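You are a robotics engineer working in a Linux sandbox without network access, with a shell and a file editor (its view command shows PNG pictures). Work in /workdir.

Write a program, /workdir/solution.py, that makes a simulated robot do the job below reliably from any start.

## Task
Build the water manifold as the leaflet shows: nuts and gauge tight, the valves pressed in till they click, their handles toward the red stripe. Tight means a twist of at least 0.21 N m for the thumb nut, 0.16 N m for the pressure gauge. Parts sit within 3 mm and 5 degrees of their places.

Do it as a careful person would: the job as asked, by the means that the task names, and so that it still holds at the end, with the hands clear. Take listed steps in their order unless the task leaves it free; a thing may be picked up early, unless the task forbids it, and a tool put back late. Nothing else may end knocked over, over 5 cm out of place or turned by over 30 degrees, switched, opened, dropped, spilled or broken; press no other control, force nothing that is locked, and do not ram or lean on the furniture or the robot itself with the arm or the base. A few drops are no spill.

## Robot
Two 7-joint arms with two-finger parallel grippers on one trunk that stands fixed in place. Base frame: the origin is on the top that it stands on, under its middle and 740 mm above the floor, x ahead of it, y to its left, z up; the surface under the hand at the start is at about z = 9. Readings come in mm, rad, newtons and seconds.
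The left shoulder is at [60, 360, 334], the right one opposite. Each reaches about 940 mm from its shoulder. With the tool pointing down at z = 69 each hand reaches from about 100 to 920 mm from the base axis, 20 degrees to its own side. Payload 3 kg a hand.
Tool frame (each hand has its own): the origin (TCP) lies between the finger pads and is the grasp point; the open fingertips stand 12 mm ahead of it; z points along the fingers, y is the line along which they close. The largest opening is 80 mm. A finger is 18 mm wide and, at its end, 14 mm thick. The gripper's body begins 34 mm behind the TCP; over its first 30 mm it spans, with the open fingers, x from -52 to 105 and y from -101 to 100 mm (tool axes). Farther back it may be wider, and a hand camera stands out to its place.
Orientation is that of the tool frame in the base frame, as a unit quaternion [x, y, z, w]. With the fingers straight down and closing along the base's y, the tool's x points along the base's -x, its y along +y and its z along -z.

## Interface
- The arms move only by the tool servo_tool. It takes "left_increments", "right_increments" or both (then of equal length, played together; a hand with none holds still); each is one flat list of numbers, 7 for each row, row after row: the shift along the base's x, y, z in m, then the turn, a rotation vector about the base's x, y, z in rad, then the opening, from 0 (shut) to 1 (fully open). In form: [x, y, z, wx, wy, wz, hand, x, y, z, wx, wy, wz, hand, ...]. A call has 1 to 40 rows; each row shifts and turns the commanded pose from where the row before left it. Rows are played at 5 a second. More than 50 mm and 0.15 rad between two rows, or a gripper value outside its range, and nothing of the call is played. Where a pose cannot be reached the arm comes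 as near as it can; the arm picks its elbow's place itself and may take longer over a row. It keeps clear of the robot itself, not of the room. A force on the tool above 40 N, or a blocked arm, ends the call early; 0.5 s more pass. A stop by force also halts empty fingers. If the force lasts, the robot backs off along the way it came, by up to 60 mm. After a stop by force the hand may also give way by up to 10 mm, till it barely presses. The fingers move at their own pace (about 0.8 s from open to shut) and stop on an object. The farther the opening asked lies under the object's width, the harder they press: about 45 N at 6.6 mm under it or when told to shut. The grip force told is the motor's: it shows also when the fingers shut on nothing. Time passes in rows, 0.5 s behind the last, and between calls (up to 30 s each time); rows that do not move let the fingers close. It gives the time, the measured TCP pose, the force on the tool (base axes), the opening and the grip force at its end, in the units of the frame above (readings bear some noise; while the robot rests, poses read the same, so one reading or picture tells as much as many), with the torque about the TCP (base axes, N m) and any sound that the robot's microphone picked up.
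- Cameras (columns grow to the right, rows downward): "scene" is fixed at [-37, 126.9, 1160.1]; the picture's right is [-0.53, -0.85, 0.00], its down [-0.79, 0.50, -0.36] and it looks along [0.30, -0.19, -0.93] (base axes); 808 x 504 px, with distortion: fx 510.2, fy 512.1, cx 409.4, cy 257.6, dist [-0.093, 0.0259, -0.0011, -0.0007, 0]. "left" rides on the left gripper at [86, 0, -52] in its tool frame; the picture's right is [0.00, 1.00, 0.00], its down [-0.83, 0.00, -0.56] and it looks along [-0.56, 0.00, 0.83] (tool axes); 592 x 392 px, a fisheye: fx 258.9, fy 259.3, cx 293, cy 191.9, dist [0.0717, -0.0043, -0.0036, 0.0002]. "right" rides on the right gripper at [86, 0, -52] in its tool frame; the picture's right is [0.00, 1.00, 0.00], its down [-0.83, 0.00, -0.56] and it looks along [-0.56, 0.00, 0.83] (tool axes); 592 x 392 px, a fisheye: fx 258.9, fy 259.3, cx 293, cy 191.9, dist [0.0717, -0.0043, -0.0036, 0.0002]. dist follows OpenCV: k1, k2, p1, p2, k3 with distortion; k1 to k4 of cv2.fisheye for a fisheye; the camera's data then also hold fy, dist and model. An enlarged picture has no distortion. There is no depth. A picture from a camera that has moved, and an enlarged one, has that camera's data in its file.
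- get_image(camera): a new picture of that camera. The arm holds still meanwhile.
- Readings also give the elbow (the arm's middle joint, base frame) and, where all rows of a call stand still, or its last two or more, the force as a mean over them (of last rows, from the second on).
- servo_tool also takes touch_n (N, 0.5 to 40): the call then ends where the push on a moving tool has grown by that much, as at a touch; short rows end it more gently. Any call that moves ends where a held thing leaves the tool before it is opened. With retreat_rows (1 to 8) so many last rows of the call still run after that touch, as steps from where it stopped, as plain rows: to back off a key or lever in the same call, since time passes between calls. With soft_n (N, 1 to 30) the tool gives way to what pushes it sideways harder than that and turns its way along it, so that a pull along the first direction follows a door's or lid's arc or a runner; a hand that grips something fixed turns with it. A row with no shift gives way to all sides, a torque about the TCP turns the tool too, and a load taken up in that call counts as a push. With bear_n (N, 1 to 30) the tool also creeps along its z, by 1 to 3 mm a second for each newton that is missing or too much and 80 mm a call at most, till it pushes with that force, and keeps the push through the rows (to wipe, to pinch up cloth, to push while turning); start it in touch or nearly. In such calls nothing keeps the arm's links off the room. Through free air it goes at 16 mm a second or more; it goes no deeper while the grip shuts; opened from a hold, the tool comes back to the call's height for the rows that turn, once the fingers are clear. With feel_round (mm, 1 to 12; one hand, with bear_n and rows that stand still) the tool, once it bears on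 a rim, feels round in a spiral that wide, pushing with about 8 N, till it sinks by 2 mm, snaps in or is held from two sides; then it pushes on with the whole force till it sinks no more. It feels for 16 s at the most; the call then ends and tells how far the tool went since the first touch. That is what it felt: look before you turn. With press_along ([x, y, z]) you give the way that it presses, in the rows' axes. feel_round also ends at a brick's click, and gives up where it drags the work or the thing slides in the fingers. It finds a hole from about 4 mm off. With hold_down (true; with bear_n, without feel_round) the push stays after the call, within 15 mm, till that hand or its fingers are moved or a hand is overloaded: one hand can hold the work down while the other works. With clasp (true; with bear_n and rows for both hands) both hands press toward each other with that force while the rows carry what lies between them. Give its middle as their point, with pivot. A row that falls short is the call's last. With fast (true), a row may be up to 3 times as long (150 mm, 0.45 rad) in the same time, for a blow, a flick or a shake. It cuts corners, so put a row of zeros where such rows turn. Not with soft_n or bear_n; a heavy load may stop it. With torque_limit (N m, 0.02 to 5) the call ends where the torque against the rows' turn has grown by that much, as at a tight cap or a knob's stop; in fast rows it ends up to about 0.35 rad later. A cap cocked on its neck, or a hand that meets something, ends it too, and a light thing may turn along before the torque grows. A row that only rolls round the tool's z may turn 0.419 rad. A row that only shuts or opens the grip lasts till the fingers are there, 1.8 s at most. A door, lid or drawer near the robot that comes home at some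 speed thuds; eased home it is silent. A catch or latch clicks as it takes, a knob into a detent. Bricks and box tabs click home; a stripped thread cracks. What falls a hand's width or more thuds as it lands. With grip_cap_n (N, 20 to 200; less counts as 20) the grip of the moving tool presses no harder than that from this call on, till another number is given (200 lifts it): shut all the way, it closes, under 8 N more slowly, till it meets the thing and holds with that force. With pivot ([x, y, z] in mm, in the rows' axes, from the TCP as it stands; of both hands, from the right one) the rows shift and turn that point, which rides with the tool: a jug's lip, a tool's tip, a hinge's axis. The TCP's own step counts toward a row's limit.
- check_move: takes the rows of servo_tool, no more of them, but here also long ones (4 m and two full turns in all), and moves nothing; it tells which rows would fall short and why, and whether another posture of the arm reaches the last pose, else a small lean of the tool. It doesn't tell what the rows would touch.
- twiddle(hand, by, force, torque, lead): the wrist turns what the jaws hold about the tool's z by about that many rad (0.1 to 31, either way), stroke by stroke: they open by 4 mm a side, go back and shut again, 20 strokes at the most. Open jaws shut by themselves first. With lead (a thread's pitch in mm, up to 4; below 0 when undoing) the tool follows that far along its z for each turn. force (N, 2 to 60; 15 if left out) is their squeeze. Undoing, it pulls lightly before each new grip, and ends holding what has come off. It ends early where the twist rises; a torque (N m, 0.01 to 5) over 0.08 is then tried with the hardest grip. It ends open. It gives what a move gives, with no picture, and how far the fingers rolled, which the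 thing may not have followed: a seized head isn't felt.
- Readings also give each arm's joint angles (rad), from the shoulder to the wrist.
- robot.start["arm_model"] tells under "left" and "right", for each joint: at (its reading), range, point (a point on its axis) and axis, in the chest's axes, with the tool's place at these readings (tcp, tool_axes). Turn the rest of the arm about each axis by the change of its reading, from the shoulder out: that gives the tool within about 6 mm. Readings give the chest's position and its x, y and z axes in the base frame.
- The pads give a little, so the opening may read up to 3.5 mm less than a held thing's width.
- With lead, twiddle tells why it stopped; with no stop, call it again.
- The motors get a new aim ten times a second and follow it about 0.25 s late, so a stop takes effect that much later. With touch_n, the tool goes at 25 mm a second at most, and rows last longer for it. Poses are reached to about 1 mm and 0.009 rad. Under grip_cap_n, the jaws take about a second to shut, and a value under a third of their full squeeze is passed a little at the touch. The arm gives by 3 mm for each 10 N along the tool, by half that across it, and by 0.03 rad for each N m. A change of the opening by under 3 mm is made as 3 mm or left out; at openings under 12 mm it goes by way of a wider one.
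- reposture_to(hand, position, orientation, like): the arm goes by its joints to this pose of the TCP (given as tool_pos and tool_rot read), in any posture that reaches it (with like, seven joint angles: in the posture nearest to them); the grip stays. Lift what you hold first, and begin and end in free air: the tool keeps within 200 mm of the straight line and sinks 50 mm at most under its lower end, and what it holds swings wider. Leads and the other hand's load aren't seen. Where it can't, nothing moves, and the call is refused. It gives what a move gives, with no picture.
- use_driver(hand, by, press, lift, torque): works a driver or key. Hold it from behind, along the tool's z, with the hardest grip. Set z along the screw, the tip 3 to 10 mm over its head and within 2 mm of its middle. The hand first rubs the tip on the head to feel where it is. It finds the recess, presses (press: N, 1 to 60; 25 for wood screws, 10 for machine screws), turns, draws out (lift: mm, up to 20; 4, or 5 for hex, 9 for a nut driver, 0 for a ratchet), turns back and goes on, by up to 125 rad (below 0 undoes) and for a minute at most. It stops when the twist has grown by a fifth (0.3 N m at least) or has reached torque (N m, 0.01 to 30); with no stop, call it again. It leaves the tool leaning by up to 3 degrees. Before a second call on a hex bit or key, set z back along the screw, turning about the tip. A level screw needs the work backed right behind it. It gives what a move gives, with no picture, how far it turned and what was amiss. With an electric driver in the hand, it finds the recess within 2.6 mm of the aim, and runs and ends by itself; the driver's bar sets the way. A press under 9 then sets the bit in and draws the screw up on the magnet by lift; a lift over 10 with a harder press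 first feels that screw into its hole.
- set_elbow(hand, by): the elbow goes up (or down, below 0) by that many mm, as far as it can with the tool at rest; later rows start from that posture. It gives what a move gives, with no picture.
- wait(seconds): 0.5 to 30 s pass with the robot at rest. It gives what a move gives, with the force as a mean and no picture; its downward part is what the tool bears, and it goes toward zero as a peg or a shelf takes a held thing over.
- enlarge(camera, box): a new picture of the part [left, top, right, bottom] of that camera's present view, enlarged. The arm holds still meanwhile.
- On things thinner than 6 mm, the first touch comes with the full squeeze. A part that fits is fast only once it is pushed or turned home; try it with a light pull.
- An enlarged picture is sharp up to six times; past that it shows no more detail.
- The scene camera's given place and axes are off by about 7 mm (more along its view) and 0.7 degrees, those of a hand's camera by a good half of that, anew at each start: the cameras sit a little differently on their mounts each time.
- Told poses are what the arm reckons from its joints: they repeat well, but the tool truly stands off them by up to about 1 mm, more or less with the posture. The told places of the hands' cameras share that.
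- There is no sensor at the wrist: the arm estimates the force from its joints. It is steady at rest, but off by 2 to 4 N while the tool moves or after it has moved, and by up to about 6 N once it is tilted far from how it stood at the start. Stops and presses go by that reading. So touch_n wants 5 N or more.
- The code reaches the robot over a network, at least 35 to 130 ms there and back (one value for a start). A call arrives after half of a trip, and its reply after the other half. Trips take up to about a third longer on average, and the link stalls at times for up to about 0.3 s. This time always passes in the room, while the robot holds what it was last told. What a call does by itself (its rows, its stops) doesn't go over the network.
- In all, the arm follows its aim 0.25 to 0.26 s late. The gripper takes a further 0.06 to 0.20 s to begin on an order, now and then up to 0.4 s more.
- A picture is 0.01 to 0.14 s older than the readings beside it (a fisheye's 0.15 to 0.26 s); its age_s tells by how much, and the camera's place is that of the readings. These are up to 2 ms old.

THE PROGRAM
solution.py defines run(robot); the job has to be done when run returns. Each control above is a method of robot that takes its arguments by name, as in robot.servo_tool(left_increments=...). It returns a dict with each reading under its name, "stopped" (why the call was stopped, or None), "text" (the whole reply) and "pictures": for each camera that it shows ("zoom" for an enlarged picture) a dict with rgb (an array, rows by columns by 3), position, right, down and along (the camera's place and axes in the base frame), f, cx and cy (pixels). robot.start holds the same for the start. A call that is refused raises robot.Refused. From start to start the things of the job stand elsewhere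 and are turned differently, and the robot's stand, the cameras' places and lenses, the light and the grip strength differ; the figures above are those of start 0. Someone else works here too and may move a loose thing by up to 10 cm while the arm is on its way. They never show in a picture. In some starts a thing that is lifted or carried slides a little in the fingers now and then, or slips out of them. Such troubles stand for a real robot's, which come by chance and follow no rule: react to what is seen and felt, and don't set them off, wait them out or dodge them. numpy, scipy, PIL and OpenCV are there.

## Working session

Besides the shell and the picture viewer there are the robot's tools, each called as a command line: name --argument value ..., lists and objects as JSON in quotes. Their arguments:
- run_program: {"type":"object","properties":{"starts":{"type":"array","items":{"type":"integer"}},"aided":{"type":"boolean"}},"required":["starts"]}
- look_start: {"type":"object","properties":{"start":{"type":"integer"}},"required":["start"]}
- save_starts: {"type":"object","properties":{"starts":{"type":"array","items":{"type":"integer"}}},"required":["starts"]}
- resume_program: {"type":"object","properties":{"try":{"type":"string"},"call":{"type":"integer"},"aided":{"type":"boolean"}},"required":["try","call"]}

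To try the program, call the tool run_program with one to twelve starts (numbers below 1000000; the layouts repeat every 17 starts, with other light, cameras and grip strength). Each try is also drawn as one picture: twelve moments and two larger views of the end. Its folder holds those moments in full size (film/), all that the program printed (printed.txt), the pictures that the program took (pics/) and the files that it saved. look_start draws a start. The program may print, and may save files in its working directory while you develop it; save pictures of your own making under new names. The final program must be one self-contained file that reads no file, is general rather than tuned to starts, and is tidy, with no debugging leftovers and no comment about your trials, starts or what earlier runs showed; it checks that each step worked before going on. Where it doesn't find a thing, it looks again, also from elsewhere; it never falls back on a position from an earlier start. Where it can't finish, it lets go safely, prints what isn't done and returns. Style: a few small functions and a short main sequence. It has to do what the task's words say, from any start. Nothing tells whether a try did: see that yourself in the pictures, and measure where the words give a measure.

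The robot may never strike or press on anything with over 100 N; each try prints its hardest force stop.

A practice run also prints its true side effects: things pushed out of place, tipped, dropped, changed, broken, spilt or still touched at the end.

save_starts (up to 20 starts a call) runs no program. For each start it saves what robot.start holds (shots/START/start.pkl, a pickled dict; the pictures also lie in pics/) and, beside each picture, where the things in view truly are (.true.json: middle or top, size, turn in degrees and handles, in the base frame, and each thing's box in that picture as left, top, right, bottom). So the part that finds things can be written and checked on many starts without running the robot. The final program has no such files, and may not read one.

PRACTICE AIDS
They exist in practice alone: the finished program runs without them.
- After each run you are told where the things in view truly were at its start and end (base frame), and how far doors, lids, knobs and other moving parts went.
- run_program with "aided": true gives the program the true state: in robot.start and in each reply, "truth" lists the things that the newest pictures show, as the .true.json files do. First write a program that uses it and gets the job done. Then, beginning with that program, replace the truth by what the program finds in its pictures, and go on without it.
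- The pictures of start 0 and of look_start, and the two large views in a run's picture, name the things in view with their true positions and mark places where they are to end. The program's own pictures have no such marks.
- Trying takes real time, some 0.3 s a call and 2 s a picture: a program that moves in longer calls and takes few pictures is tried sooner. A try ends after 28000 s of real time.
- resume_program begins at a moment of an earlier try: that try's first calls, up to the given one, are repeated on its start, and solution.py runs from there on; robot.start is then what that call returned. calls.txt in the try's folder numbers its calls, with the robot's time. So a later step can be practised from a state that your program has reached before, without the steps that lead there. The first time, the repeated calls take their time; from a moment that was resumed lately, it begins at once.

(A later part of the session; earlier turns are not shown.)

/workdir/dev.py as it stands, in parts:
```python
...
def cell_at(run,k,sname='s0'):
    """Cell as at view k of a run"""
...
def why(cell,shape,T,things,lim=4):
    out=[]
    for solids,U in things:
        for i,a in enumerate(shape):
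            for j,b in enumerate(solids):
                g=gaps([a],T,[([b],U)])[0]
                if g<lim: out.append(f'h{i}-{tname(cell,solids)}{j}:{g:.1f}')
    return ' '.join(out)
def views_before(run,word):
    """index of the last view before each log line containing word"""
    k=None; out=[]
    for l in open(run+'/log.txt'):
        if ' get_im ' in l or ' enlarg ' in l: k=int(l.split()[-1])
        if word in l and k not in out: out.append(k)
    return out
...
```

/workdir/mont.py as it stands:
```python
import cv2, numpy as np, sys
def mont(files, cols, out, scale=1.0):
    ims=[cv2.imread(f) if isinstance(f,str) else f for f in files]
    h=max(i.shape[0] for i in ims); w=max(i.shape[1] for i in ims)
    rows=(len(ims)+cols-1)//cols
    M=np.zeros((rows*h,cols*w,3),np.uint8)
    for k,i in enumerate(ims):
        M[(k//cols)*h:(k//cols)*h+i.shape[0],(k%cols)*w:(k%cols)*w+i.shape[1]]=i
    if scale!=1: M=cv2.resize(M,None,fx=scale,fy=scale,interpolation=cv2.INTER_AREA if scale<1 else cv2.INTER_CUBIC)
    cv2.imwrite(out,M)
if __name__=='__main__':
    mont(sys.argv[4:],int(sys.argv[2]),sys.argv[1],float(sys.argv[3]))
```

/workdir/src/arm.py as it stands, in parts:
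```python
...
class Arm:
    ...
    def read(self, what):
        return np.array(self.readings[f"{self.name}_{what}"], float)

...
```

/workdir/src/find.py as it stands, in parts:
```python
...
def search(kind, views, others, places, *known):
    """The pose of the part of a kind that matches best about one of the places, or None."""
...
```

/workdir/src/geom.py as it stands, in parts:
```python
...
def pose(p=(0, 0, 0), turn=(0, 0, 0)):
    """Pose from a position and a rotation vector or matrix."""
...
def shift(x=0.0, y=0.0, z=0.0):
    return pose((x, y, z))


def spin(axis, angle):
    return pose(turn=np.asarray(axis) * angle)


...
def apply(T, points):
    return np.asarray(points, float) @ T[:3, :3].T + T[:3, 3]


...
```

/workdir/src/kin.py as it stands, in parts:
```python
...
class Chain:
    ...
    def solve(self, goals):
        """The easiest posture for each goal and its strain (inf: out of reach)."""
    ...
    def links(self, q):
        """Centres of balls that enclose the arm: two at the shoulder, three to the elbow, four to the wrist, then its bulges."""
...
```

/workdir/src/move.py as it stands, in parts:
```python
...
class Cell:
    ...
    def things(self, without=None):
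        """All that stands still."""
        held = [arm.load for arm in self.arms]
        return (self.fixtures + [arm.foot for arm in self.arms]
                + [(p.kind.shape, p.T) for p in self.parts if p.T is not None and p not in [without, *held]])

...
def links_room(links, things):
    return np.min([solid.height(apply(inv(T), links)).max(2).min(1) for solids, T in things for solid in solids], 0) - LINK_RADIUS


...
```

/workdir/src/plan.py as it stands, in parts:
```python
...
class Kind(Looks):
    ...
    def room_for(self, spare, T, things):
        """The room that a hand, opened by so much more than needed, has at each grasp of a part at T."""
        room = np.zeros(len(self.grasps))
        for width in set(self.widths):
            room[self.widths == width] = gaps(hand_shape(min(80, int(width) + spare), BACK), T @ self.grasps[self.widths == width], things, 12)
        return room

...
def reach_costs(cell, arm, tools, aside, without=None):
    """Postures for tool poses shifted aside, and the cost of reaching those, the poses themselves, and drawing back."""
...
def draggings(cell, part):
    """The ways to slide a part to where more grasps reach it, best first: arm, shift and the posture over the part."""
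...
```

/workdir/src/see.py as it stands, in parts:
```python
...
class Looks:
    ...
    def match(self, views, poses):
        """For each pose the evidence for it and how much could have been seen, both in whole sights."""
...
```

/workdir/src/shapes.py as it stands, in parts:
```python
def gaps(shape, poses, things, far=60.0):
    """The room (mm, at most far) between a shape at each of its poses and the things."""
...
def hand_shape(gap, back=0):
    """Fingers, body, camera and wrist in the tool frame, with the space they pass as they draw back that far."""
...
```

View /workdir/runs/034_start99/film.png

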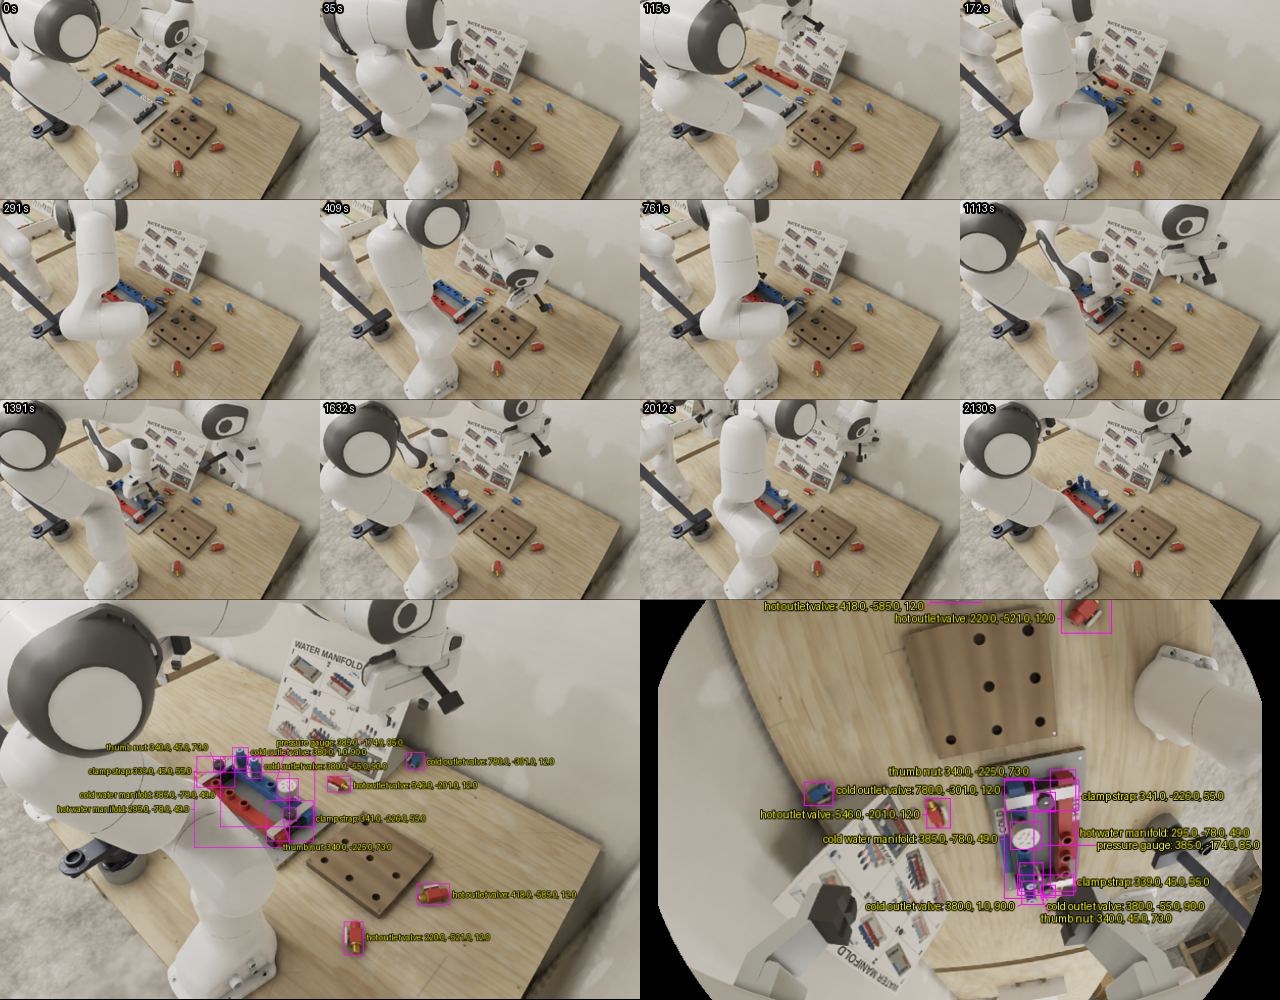

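```bash
cd /workdir && export OMP_NUM_THREADS=1 OPENBLAS_NUM_THREADS=1 && cat > a_.py <<'EOF'
from dev import *
run='runs/034_start99'
k=views_before(run,'TROUBLE no way')[1]; cell=cell_at(run,k); L,R=cell.arms
part=[p for p in cell.parts if p.kind.name=='blue valve' and not p.step][0]; kind=part.kind; things=cell.things(part)
print(part.T,apply(cell.fixtures[-1][1],LEAFLET[0].points).round())
narrow=kind.room_for(TIGHT,part.T,things); ks=np.flatnonzero(narrow>1); print(len(ks))
tools=part.T@kind.grasps[ks]
for a in cell.arms:
    q,c=a.chain.solve(tools@shift(z=-BACK)); q2,c2=reach_costs(cell,a,tools,tools@shift(z=-BACK),part)
    for i in np.argsort(c)[:6]:
        if c[i]<np.inf: print(a.name,tools[i][:3,2],c[i].round(1),c2[i],why(cell,hand_shape(40)[-1:],tools[i],things,10),links_room(a.chain.links(q[i][None])[:,2:],cell.fixtures))
print(why(cell,kind.shape,part.T,things[1:],30)[:200])
top = apply(part.T, kind.heart) * [1, 1, 0] + Z * apply(part.T, kind.corners)[:, 2].max()
tools = np.array([pose(top) @ spin(Z, yaw) @ pose(turn=lean) @ DOWN @ shift(z=-12) for yaw in np.radians(np.arange(0, 360, 30))
                      for lean in np.array([0 * X, X, -X, Y, -Y, 2 * Y, -2 * Y]) * 0.3])
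g=gaps(hand_shape(0,BACK),tools,things); c=reach_costs(cell,R,tools,shift(z=BACK)@tools,part)[1]
for i in np.argsort(-g)[:6]: print(tools[i][:3,2],tools[i][:3,0],g[i],c[i],R.chain.solve(tools[i])[1])
print(len(draggings(cell,part)))
EOF
python3 a_.py
```

```text
[[  -0.2    -0.     -0.98  814.62]
 [   0.98    0.     -0.2  -300.09]
 [   0.     -1.      0.     12.43]
 [   0.      0.      0.      1.  ]] [[ 621. -283.   -0.]
 [ 592.  136.   -0.]
 [ 755. -273.  265.]
 [ 726.  146.  265.]
 [ 814. -269.   -0.]
 [ 785.  150.   -0.]]
0
h0-WALLS0:4.9 h1-WALLS0:18.2 h2-WALLS0:22.8 h7-WALLS0:29.2 h0-LEAFLET0:23.3 h1-LEAFLET0:20.4 h2-LEAFLET0:21.7 h3-LEAFLET0:26.7 h6-LEAFLET0:16.9 h7-LEAFLET0:9.7
[ 0.15  0.26 -0.96] [-0.87  0.5  -0.  ] -19.77420802280102 inf [0.2]
[ 0.    0.3  -0.96] [-1.  0. -0.] -36.132091085392695 inf [0.18]
[ 0.  0. -1.] [-1.  0. -0.] -38.04431538273359 inf [0.18]
[ 0.26  0.15 -0.96] [ 0.5  -0.87 -0.  ] -40.8314093727563 inf [0.24]
[ 0. -0. -1.] [-0.87  0.5  -0.  ] -40.91789877049746 inf [0.23]
[ 0.3   0.   -0.96] [-0. -1. -0.] -41.243856861549375 inf [0.16]
0
```

```bash
cd /workdir && export OMP_NUM_THREADS=1 OPENBLAS_NUM_THREADS=1 && cat > slips.py <<'EOF'
import glob,re,sys
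import numpy as np
n=0
for run in sorted(sum((glob.glob(f'runs/{r}_*') for r in sys.argv[1:]),[])):
    try: L=open(run+'/log.txt').read().split('\n')
    except OSError: continue
    n+=1
    for i,l in enumerate(L):
        if 'TROUBLE' in l and 'slipped out' in l:
            name=re.search('the (.*) has',l)[1]
            nxt=next(x for x in L[i:] if re.match(r'\d',x)); p=np.array(re.search(r'\[([^\]]*)\] F',nxt)[1].split(),float)
            f=next((x for x in L[i:i+60] if '# search '+name in x),None); e=np.array(re.search(r'\[([^\]]*)\]',f)[1].split(),float) if f else p*np.nan
            j=max(k for k in range(i) if '# pick' in L[k] or 'taker sees' in L[k]); prev=[x for x in L[j:i] if re.match(r'\d',x)]
            print(run[5:8]+run[14:],name,p.round(),'->',e.round(),'d %.0f'%np.linalg.norm((e-p)[:2]),'after',L[j].split()[1],len(prev),prev[-1].split()[3],open(run+'/printed.txt').read().split('\n')[-2][:20])
print(n)
EOF
python3 slips.py 022 024 026 027 029 030 034
```

```text
0220 red valve [ 184. -198.   81.] -> [ 219. -172.   12.] d 44 after pick 8 servo_ The manifold is buil
0240 blue bar [208. 161.  54.] -> [205. 162.  23.] d 4 after pick 8 servo_ The manifold is buil
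02410 blue bar [375. 449.  75.] -> [373. 456.  23.] d 8 after pick 10 servo_ Not done: blue valve
02410 blue valve [505.  66.  55.] -> [252. -91.  12.] d 298 after pick 10 servo_ Not done: blue valve
02411 blue bar [387. 315. 106.] -> [392. 329.  37.] d 15 after pick 23 servo_ Not done: blue bar, 
02412 red bar [ 469. -231.   79.] -> [ 472. -242.   22.] d 12 after pick 10 servo_ Not done: nut, nut, 
02415 red valve [ 456. -661.   83.] -> [ 471. -635.   12.] d 30 after pick 8 servo_ The manifold is buil
02415 red valve [520.  27. 110.] -> [524. -46.  16.] d 73 after pick 9 servo_ The manifold is buil
0243 blue bar [347. 278. 144.] -> [320. 268.  18.] d 28 after pick 8 servo_ The manifold is buil
0243 red valve [443.  67. 194.] -> [535. -11.  12.] d 121 after pick 16 enlarg The manifold is buil
0243 red valve [521. -15.  57.] -> [542. -12.  12.] d 22 after pick 8 servo_ The manifold is buil
0245 blue valve [ 168. -132.   72.] -> [ 141. -139.   12.] d 28 after pick 8 servo_ The manifold is buil
02644 gauge [ 525. -264.   83.] -> [ 526. -263.   21.] d 1 after pick 6 servo_ The manifold is buil
02762 gauge [ 572. -105.   76.] -> [ 605. -132.   23.] d 43 after pick 6 servo_ The manifold is buil
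02762 blue valve [426.  14. 155.] -> [145. -65.  12.] d 292 after pick 14 enlarg The manifold is buil
02975 red valve [117. -76.  34.] -> [530. -64.  34.] d 413 after pick 4 servo_ The manifold is buil
02980 strap [293. 855.  90.] -> [289. 854.   8.] d 5 after pick 5 servo_ The manifold is buil
02980 blue valve [ 358. -109.  120.] -> [ 232. -168.   12.] d 139 after pick 14 enlarg The manifold is buil
03083 blue valve [ 565. -405.   48.] -> [ 583. -383.   12.] d 29 after pick 5 servo_ The manifold is buil
03084 blue valve [400.  -8. 158.] -> [ 378. -133.   32.] d 128 after pick 9 repost The manifold is buil
03087 blue valve [ 570. -436.  209.] -> [ 724. -454.   12.] d 155 after pick 9 repost The manifold is buil
03094 red bar [295. 375. 186.] -> [304. 253.  36.] d 122 after taker 11 repost Not done: red bar, s
03096 blue valve [376.  28. 131.] -> [242.  12.  20.] d 135 after pick 9 repost The manifold is buil
034101 blue valve [ 354. -164.  105.] -> [ 416. -164.   32.] d 62 after pick 8 servo_ The manifold is buil
034103 blue valve [533. 172.  90.] -> [520. 131.  18.] d 42 after pick 5 servo_ The manifold is buil
03496 red bar [248. 590. 109.] -> [219. 581.  22.] d 30 after pick 5 servo_ Not done: red bar, s
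03498 red valve [118. 140.  82.] -> [105. 111.  16.] d 32 after pick 5 servo_ The manifold is buil
03499 gauge [ 257. -362.   49.] -> [519. 200.  21.] d 620 after pick 5 servo_ Not done: blue valve
03499 blue valve [ 560. -399.  211.] -> [ 781. -299.   12.] d 243 after pick 9 repost Not done: blue valve
84
```

```bash
cd /workdir; grep -n "gauge" runs/034_start99/log.txt | sed 's/  */ /g' | cut -c1-150 | head -20; cat src/find.py
```

```text
56: # search gauge [ 256.21 -362.17 20.98] [-0. -0. -1.] score 1.10 ERR [ 0.2 -0.2 -0. ] tilt 180/180
343: # search gauge [ 254.88 -362.05 17.18] [ 0.01 0.01 -1. ] score 1.15 ERR [-1.1 -0. -3.8] tilt 180/180
439: # search gauge [ 255.83 -361.61 20.96] [-0. 0. -1.] score 1.24 ERR [-0.2 0.4 -0. ] tilt 180/180
445: # pick gauge left 62 [ 0. 0. 27.] [ 0. -0. 1.] [ 0. 0. -1.]
452:REFUSED left the gauge has slipped out
453: # TROUBLE the gauge has slipped out
468: # search gauge [519.39 199.51 20.9 ] [ 0. 0. -1.] score 1.10 ERR [-0.6 0.5 -0.1] tilt 180/180
476: # search gauge [519.49 199.24 20.95] [ 0. -0. -1.] score 1.28 ERR [-0.5 0.2 -0. ] tilt 180/180
479: # pick gauge right 62 [-0. 0. 27.] [ 0. -0. 1.] [ 0. 0. -1.]
488: # hold gauge [-0.07 -0.05 0.26] [-0.01 -0.14 0. ] q 0.69 ERR [ 0.4 -0.1 -0.4] tilt 180/180
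498: # hold gauge [-0.32 -0.08 0.11] [-0.02 -0.07 0. ] q 0.48 ERR [0.4 0.7 0.6] tilt 93/93
507: # hold gauge [ 0.27 -0.13 0.43] [-0. -0.07 0. ] q 0.69 ERR [-0.1 0.3 -1. ] tilt 93/93
512: # hold gauge [ 0.16 -0.02 0.04] [-0.01 -0.04 -0. ] q 0.81 ERR [-0.4 0.5 -0.8] tilt 0/1
516: # hold gauge [-0.11 -0.11 -0.14] [-0.01 -0.02 -0. ] q 0.86 ERR [-1.1 -0.3 -0.1] tilt 0/1
537: # sits gauge [-2.15 -0.2 -0.53] [-0.59 0.33 -1.41] q 0.64 ERR [-0.6 0.5 -1.6] tilt 0/0
804: # END pressure gauge [ 44.5 -84.8 85.8] 19.0 0


# ---------------------------------------------------------------- finding things


def mask_known(views, things):
    """Let the pictures speak only of what the things do not explain."""
    for view in views:
        view.maps = colour_maps(view) * ~covered(view, things + view.robot)


def rest_poses(kind, places):
    """The ways a part can lie with its main piece over each of the places."""
    poses = []
    for up in kind.ups:
        tilt = pose(turn=Rotation.align_vectors([Z], [up])[0].as_matrix())
        middle, lowest = apply(tilt, kind.heart), apply(tilt, kind.corners)[:, 2].min()
        poses += [spin(Z, k * np.pi / 12) @ shift(-middle[0], -middle[1], -lowest) @ tilt for k in range(24)]
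    return (np.array([pose(place) for place in places])[:, None] @ poses).reshape(-1, 4, 4)


def best_poses(looks, views, poses, slack):
    """The three best matches that differ, from the given beginnings."""
    return looks.distinct(views, looks.climb(views, looks.distinct(views, poses, 14), slack), 3)


def grid(middle, reach, step):
    xs, ys = (np.arange(-r, r + 1, step) for r in reach)
    return np.stack(np.broadcast_arrays(xs[:, None], ys, 0), -1) + np.multiply(middle, (1, 1, 0))


def find_fixture(looks, views, middle, reach):
    """The pose of something large that stands about square to the robot."""
    poses = np.array([pose(place, Z * angle) for place in grid(middle, reach, 20).reshape(-1, 3)
                      for angle in np.radians(np.arange(-30, 31, 10))])
    T = best_poses(looks, views, poses, LEVEL)[0]
    return T if looks.share(views, T) > 0.2 else None


def likely_places(colour, views, middle, reach):
    """Places about which the pictures show most of a colour; pale things may have brass on them."""
    points, layers = grid(middle, reach, 4), [COLOURS.index(c) for c in (colour, "brass" if colour == "pale" else colour)]
    votes = np.zeros(points.shape[:2])
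    for height in (14, 32, 60):
        total, weight = np.zeros((2, *points.shape[:2]))
        for view in views:
            pixels = view.project(points + Z * height)
            value = view.sample(view.maps[..., layers].max(2), pixels) * view.inside(pixels)
            nearness = (300 / norm(points - view.T[:3, 3], axis=2)) ** 4
            total, weight = total + value * nearness, weight + (value != 0) * nearness
        shown = ndimage.gaussian_filter(np.maximum(total / (weight + 0.03), 0), 3.3)
        votes = np.maximum(votes, shown - 0.7 * ndimage.gaussian_filter(shown, 10) - height / 1000)
    peaks = (votes == ndimage.maximum_filter(votes, 7)) & (votes > 0.08)
    return points[peaks][np.argsort(-votes[peaks])]


def search(kind, views, others, places, *known):
    """The pose of the part of a kind that matches best about one of the places, or None."""
    def judged(T, slack):
        near = sorted(views, key=lambda view: -kind.match([view], T[None])[0][0])[:3]
        T, quality = kind.fit(near, T, others, slack, (5, 3, 2))
        leaning = slack is FREE or (unit(np.array(kind.ups)) @ T[2, :3]).max() < 0.98
        unlikely = 0.2 * leaning + max(0, abs(gaps(kind.shape, T, others)[0]) - 3) / 25
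        return kind.share(views, T) + quality - unlikely, T

    floors = [(solids[:1], T) for solids, T in others if solids is TABLE or solids is BLOCK or solids is PLATE]
    places = places * [1, 1, 0] + 300 * Z
    places[:, 2] -= first_hit(floors, places, np.tile(-Z, (len(places), 1)))[0]
    poses = best_poses(kind, views, np.array([*rest_poses(kind, places), *known]), LEVEL)
    found = [judged(T, LEVEL) for T in poses]
    if max(score for score, _ in found) < 1.3:
        turns = [pose(turn=R) @ pose(-kind.heart) for R in Rotation.random(500, random_state=2).as_matrix()]
        middles = np.array([pose(apply(poses[0], kind.heart) * [1, 1, 0] + Z * height) for height in (20, 35, 50, 75)])
        found += [judged(T, FREE) for T in best_poses(kind, views, (middles[:, None] @ turns).reshape(-1, 4, 4), FREE)]
        quarters = [pose(kind.heart, R) @ pose(-kind.heart) for R in Rotation.create_group("O").as_matrix()]
        found += [judged(T, FREE) for T in kind.distinct(views, max(found, key=lambda pair: pair[0])[1] @ quarters, 4)]
    score, T = max(found, key=lambda pair: pair[0])
    note("search", kind.name, apply(T, kind.centre), T[2, :3], "score %.2f" % score, err(None, kind, T))
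    return T if score > 0.68 else None


def find_plate(cell):
    looks = Looks(PLATE, 14)
    for arm, place in zip([*cell.arms, cell.arms[0]], [(340, 40, 0), (340, -200, 0), (340, 300, 0)]):
        view = cell.look(go_look(cell, [arm], place, 420, (0.1,)))
        mask_known([view], cell.fixtures)
        if (T := find_fixture(looks, [view], (330, 30, 0), (140, 440))) is not None:
            cell.plate = Part(Looks(PLATE, 6), looks.fit([view], T, [], LEVEL, (10, 6, 4))[0])
            cell.fixtures += [(PLATE, cell.plate.T), (WALLS, cell.plate.T)]
            cell.unseen.pop()
            return
    raise Trouble("the mounting plate is not to be seen")


def calibrate(cell, arm):
    """Learn from pictures of the plate how the hand's camera sits on its mount, and where the plate is."""
    plate, views = cell.plate, []
    for y, distance, lean in ((0, 330, 0.0), (-70, 240, 0.45), (70, 250, 0.5), (-30, 260, 0.25)):
        def unlike_before(tools, ways):
            return 8 * (1 - ways[:, 2]) + sum(2 * np.maximum(0, tools[:, :3, 0] @ view.tool[:3, 0])
                                              + 2 * ways @ unit(view.T[:3, 3] - plate.T[:3, 3]) for view in views)

        with contextlib.suppress(Trouble):
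            go_look(cell, [arm], apply(plate.T, (0, y, 30)), distance, (lean, lean + 0.3, lean + 0.55), unlike_before)
            views.append(cell.look(arm, apply(plate.T, list(itertools.product((-92, 92), (-150, 150), (18, 60))))))
    if len(views) < 2:
        raise Trouble(f"the {arm.name} camera cannot be brought to the plate")

    def state(x):
        return pose(x[:3] / 3, x[3:6] / 1500), plate.kind.moved(plate.T, LEVEL @ x[6:])

    def misfits(x):
        mount, T = state(x)
        return np.concatenate([misfit(view, found, T, view.told @ mount) for view, found in zip(views, edges)])

    x = np.zeros(12)
    for reach in (20, 14, 10, 7, 7, 4, 4, 2, 1.2):
        edges = [find_edges(view, PLATE, state(x)[1], view.robot, reach, 3) for view in views]
        x = robust_fit(misfits, x, np.concatenate([found[3] for found in edges]), reach)
        for view in views:
            view.T = view.told @ state(x)[0]
    note("calib", arm.name, len(views), x[:3] / 3, np.degrees(x[3:6] / 1500), state(x)[1][:3, 3], np.median(np.abs(misfits(x))))
    if np.median(np.abs(misfits(x))) > 0.7:
        raise Trouble(f"the pictures of the {arm.name} camera do not fit the plate")
    arm.mount, plate.T[:] = state(x)


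def overview(cell, offset=(0, 0)):
    """Pictures of the whole bench."""
    views = []
    for x, y in ((-110, -450), (170, -450), (170, -150), (-110, -150), (-110, 150), (170, 150), (170, 450), (-110, 450)):
        with contextlib.suppress(Trouble):
            place = apply(cell.plate.T, (x + offset[0], y + offset[1], 0))
            views.append(cell.look(go_look(cell, cell.arms, place, 380, (0.0, 0.3, 0.55), lambda _, ways: 18 * (1 - ways[:, 2]))))
    return views


def find_parts(cell, views, middle, reach):
    """Seek the parts whose place is not known."""
    mask_known(views, cell.things())
    for part in cell.parts:
        if part.T is None and len(places := likely_places(part.kind.colour, views, middle, reach)[:24]):
            part.T = search(part.kind, views, cell.things(), places)
            for view in views if part.T is not None else []:
                view.maps *= ~covered(view, [(part.kind.shape, part.T)])


def survey(cell):
    """Find the plate, what stands about it, and the parts."""
    persist(cell, find_plate)
    for arm in cell.arms:
        persist(cell, calibrate, arm)
    views = overview(cell)
    mask_known(views, cell.things())
    for shape, step, place, reach in ((BLOCK, 14, (60, -340, 0), (80, 80)), (LEAFLET, 24, (260, 0, 0), (100, 160))):
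        looks = Looks(shape, step)
        if (T := find_fixture(looks, views, apply(cell.plate.T, place), reach)) is None:
            raise Trouble("the parts' block or the leaflet is not to be seen")
        cell.fixtures.append((shape, looks.fit(views, T, cell.things(), LEVEL, (10, 5, 3))[0]))
        note("fixture", (inv(cell.plate.T) @ cell.fixtures[-1][1])[:3, 3], np.degrees(rotvec(cell.fixtures[-1][1])))
    cell.unseen.clear()
    cell.parts = [Part(kinds()[name]) for name, count in COUNTS.items() for _ in range(count)]
    find_parts(cell, views, apply(cell.plate.T, (40, 0, 0)), (340, 720))


COUNTS = {"red bar": 1, "blue bar": 1, "red valve": 3, "blue valve": 3, "strap": 2, "gauge": 1, "nut": 2}
```

```bash
cd /workdir && sed -n 545,760p runs/034_start107/log.txt | grep "TROUBLE\|# drag\|# pick\|SAVED\|bear_n': 7\|CHECK" | sed 's/  */ /g' | cut -c1-170; cat ksim.py
```

```text
 # TROUBLE no way was found
 # TROUBLE no way was found
 # pick blue valve right 79 [-5.66 5.66 33.4 ] [ 0.71 -0.71 0. ] [-0.47 0.53 -0.71]
SAVED s9 call 628
 # TROUBLE no way was found
 # drag blue valve left [ 206.6 -247.61 12.44] [-68.94 57.85 0. ]
667 1731s/2760 L servo_ {'bear_n': 7, 'press_along': [0, 0, -1]} d=[-68.94 57.85 0. ] [ 133.2 -191.7 37. ] F [ 3. -1.5 6.5] gap 0.0 
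 # TROUBLE the blue valve lay in a tight spot
 # pick blue valve left 27 [0. 7.73 2.43] [ 0. -0.97 0.26] [-0.08 -0.25 -0.97]
"""offline kinematic run of the planner with perfect perception"""
from pdata import *
import dev,time,collections
RES={r:p for r,H,p in pickle.load(open('/workdir/p1.pkl','rb'))}
LOG=[]
dev.note=lambda *a:LOG.append(' '.join(str(x) for x in a))
def fake_call(self,control,**k):
    cell=self.cell; cell.n[control]+=1
    if control=='reposture_to':
        q=np.array(k['like']); o=cell.other(self)
        d=np.linalg.norm(self.chain.links(np.linspace(self.q,q,15))[1:,8,None]-o.chain.links(o.q[None])[0,:9],axis=2).min()
        if d<196: cell.n['refused']+=1; raise Trouble('refused')
        setq(self,q)
    if control=='check_move':
        T=pose(np.array(k[self.name+'_increments'][:3])*1000)@self.T; o=cell.other(self)
        f=gaps(hand_shape(round(self.gap))[:2],T,[self.foot,o.foot])[0]
        return dict(stopped=None,text='short by 5.0 mm' if f<30 and self.gap>50 else '')
    if control=='servo_tool':
        rows=np.reshape(k[self.name+'_increments'],(-1,7)); T=self.T; q=self.q[None]
        for r in rows:
            T=T.copy(); T[:3,3]+=r[:3]*1000; T[:3,:3]=cv2.Rodrigues(r[3:6])[0]@T[:3,:3]
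        lo,hi=self.chain.low,self.chain.high; self.chain.low,self.chain.high=lo-.02,hi+.02
        q,ok=self.chain.follow(T[None],q,8); self.chain.low,self.chain.high=lo,hi
        if not ok[0]: cell.n['short']+=1; LOG.append('SHORT')
        g=rows[-1,6]*80
        if g==0: g=self.width if self.load else getattr(self,'expect',0)
        setq(self,q[0],g)
    return dict(stopped='twist' if control=='twiddle' else None,text='snap')
Arm.call=fake_call
class V:
    def __init__(s,arm): s.T=arm.T@arm.camera
Cell.look=lambda self,arm,points=None:V(arm)
Looks.fit=lambda self,views,T,*a,**k:(T,1.0)
Looks.match=lambda self,views,T:(np.ones(1),np.ones(1))
dev.mask_known=lambda *a:None
dev.find_parts=lambda *a:None
dev.search=lambda kind,views,others,places,*known:known[0]
_grasp=dev.grasp
def g2(arm,part,k): arm.expect=part.kind.widths[k]; _grasp(arm,part,k)
dev.grasp=g2
def fast(arm,seated): arm.slide(seated); return True
for st in STEPS:
    if st.fasten: st.fasten=fast
def sits2(cell,part,goals):
    arm=min(cell.arms,key=lambda a:norm(a.T[:3,3]-part.middle))
    part.T=square_up(part,goals)[0]; look_about(cell,part.middle,180+part.kind.radius/2,cell.look(arm))
    if 'valve' in part.kind.name and arm.width==22: LOG.append('ROUND'); return np.array([0,0,.1])
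    return np.zeros(3)
dev.deviation=sits2
def blame(cell,arm,q):
    other=cell.other(arm); q=q[None]; tool=arm.chain.forward(q)[0]; links=arm.chain.links(q); theirs=other.chain.links(other.q[None])[0]; sh=arm.shape(SWAY)
    out=why(cell,sh,tool,cell.things()+[(BALL,pose(p)) for p in [arm.chain.point[1],*links[0,2:6]]],6)+' |o '+why(cell,arm.shape(),tool,other.body(other.q)[:1],6)+' |f '+why(cell,sh,tool,[other.foot]+[(BALL,pose(p)) for p in theirs],18)
    D=np.linalg.norm(links[0,:9,None]-theirs[:9],axis=2)
    if D.min()<206: out+=' links%s %.0f'%(np.array(np.unravel_index(D.argmin(),D.shape)),D.min())
    for solids,T in cell.things()+other.body(other.q)[:1]:
        for j,solid in enumerate(solids):
            g=solid.height(apply(inv(T),links[0,2:])).max(1)-LINK_RADIUS
            if T is not arm.foot[1] and g.min()<6: out+=' L%d-%s%d:%.0f'%(g.argmin()+2,tname(cell,solids),j,g.min())
    return out
_fw=dev.swing_to
def fw(cell,arm,goal):
    try: _fw(cell,arm,goal)
    except Trouble as e:
        r=cell.room_now(arm,np.array([arm.q,goal])); cell.n['noway']+=1
        LOG.append(f'NOWAY {e} {sys._getframe(1).f_code.co_name} rooms {r} from {arm.T[:3,3]} to {arm.chain.forward(goal[None])[0][0][:3,3]} q {goal} other {cell.other(arm).q} A: {blame(cell,arm,arm.q)} B: {blame(cell,arm,goal)}')
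        raise
dev.swing_to=fw
_ftw=dev.first_that_works
def ftw(action,options):
    try: return _ftw(action,options)
    except Trouble: LOG.append(f'EXHAUSTED {sys._getframe(1).f_code.co_name} {len(options)}'); raise
dev.first_that_works=ftw
def setup(run,seed):
    cell,_=empty_cell(run); cell.n=collections.Counter(); rng=np.random.default_rng(seed); cell.rng=np.random.default_rng(seed)
    for a in cell.arms: a.cell=cell
    for p,(n,T) in zip(cell.parts,RES[run]): p.T=T
    for p in cell.parts if seed else []:
        for _ in range(20):
            if p.kind.name=='nut' or abs(p.T[2,2])<.98 and abs(p.T[2,2])>.1: break
            c=p.middle*[1,1,0]; T=pose(c+[*rng.uniform(-70,70,2),0])@spin(Z,rng.uniform(-.5,.5))@pose(-c)@p.T
            if gaps(p.kind.shape,T,cell.things(p)[1:])[0]>12 and apply(T,p.kind.centre)[0]>100 and abs(apply(T,p.kind.centre)[1]-cell.plate.T[1,3])<720: p.T=T; break
    return cell
def one(job):
    run,seed=job; t0=time.time(); LOG.clear(); cell=setup(run,seed); out=[]
    for i,st in enumerate(STEPS):
        n=len(LOG); errs=[]
        for attempt in range(5):
            try: install(cell,st); break
            except Trouble as e:
                errs.append(str(e)[-11:]); LOG.append(f'TROUBLE {i} '+str(e))
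                if attempt==0: pickle.dump(dict(run=run,parts=[(p.kind.name,p.T,bool(p.step)) for p in cell.parts],q=[a.q for a in cell.arms],step=i),open(f'/tmp/fail_{run.split("start")[1]}_{seed}_{i}.pkl','wb'))
                with contextlib.suppress(Trouble): recover(cell,keep=attempt%3<2)
        else:
            out.append(f'FAIL {i} {st.name} {errs}')
            pickle.dump(dict(run=run,parts=[(p.kind.name,p.T,bool(p.step)) for p in cell.parts],q=[a.q for a in cell.arms],step=i),open(f'/tmp/fail_{run.split("start")[1]}_{seed}_{i}.pkl','wb'))
            for a in cell.arms: a.load=None
            p=[p for p in cell.parts if p.kind.name==st.name and not p.step][0]; p.T=goals_of(cell,st)[0]; p.step=True
            continue
        h=sum(l.startswith('taker') for l in LOG[n:])
        if errs or h>('valve' in st.name): out.append(f'{i}:{st.name} h{h} {errs or ""}')
    print(run[14:],seed,'%.0fs'%(time.time()-t0),'swings',cell.n['reposture_to'],'noway',cell.n['noway'],'ref',cell.n['refused'],'short',cell.n['short'],out,flush=True)
    open(f'/tmp/ksim_{run.split("start")[1]}_{seed}.txt','w').write('\n'.join(LOG))
if __name__=='__main__':
    import multiprocessing as mp
    seed=int(sys.argv[1]); runs=[r for r in RUNS[:17] if len(sys.argv)<3 or r.split('start')[1] in sys.argv[2:]]
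    with mp.Pool(2) as P: P.map(one,[(r,seed) for r in runs],1)
```

```bash
cd /workdir && grep -A2 "^418 " runs/034_start105/log.txt | sed 's/  */ /g' | cut -c1-220; cp t9.py solution.py
```

```text
418 1191s/1990 L twiddl {'by': 22.885259312946424, 'lead': 1.35, 'torque': 0.27} [334.7 -22.8 95.7] F [-1.2 0.8 0.4] gap 74.1 fingers rolled: 15.917 | strokes: 7 | stopped: the twist at the wrist rose to the torque asked
 # left [-0.19 0.32 0.99]
419 1193s/1991 L servo_ d=[0. 0. 0.] [334.7 -22.8 95.7] F [-1.1 0.7 0.4] gap 74.1 
```

resume_program --try "034_start105" --call 418 --aided true

```text
start 105: the program ran to its end; ended at 1420 s after 224 calls; force stops 0; side effects: none; picture: runs/036_start105/film.png
truly, at the start (base frame, mm): hot water manifold middle [417.0, 398.0, 23.0], turned -165.0 degrees; cold water manifold middle [323.0, 279.0, 23.0], turned 177.0 degrees; clamp strap middle [255.0, 550.0, 9.0], turned 170.0 degrees; clamp strap middle [477.0, 553.0, 9.0], turned 118.0 degrees; hot outlet valve middle [491.0, -141.0, 12.0], turned 100.0 degrees; hot outlet valve middle [505.0, -382.0, 12.0], turned -90.0 degrees; hot outlet valve middle [578.0, -222.0, 12.0], turned 135.0 degrees; cold outlet valve middle [219.0, -421.0, 12.0], turned 30.0 degrees; cold outlet valve middle [357.0, -145.0, 34.0], turned -127.0 degrees; thumb nut middle [412.0, -245.0, 30.0], turned -91.0 degrees; thumb nut middle [425.0, -297.0, 30.0], turned -80.0 degrees; pressure gauge middle [474.0, 3.0, 21.0], turned -158.0 degrees; manifold leaflet middle [656.0, 58.0, 133.0], turned -90.0 degrees
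truly, at the end (base frame, mm): hot water manifold middle [245.0, 73.0, 49.0], turned -90.0 degrees; cold water manifold middle [335.0, 73.0, 49.0], turned -90.0 degrees; clamp strap middle [289.0, 195.0, 55.0], turned 90.0 degrees; clamp strap middle [291.0, -75.0, 55.0], turned -90.0 degrees; hot outlet valve middle [491.0, -141.0, 12.0], turned 100.0 degrees; hot outlet valve middle [505.0, -382.0, 12.0], turned -90.0 degrees; hot outlet valve middle [578.0, -222.0, 12.0], turned 135.0 degrees; cold outlet valve middle [219.0, -421.0, 12.0], turned 30.0 degrees; cold outlet valve middle [133.0, -140.0, 12.0], turned -13.0 degrees; cold outlet valve middle [357.0, -145.0, 34.0], turned -127.0 degrees; thumb nut middle [290.0, -75.0, 73.0], turned -119.0 degrees; thumb nut middle [290.0, 195.0, 73.0], turned -84.0 degrees; pressure gauge middle [335.0, -23.0, 86.0], turned -175.0 degrees; manifold leaflet middle [656.0, 58.0, 133.0], turned -90.0 degrees
left open [0.04 0.04] 65.0 -2.292
open [0. 0.] 1.154
grip 31.3
0.0 65.0 0.00..0.03
0.2 59.0 1.02..1.12
0.4 59.0 0.66..0.81
0.6 59.0 1.14..1.22
0.8 59.0 0.62..0.78
1.0 59.0 0.83..0.98
1.2 59.0 0.48..0.58
1.4 59.0 0.96..1.06
1.6 59.0 0.50..0.71
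1.8 59.0 0.96..1.04
2.0 59.0 0.61..0.70
2.2 59.0 0.89..1.00
2.4 59.0 0.54..0.72
2.6 59.0 0.75..0.89
2.8 59.0 0.43..0.54
open [0.02 0.02] 59.0
2.6 69.0 -0.29..-0.28
2.4 81.0 -0.15..-0.14
2.2 92.0 0.06..0.07
2.0 104.0 -0.01..0.01
1.8 115.0 0.02..0.04
1.6 127.0 0.02..0.04
1.4 138.0 0.14..0.17
1.2 150.0 0.04..0.06
1.0 162.0 0.01..0.03
0.8 173.0 -0.09..-0.04
0.6 -175.0 -0.13..-0.12
open [-0.09 -0.09] -175.0
```

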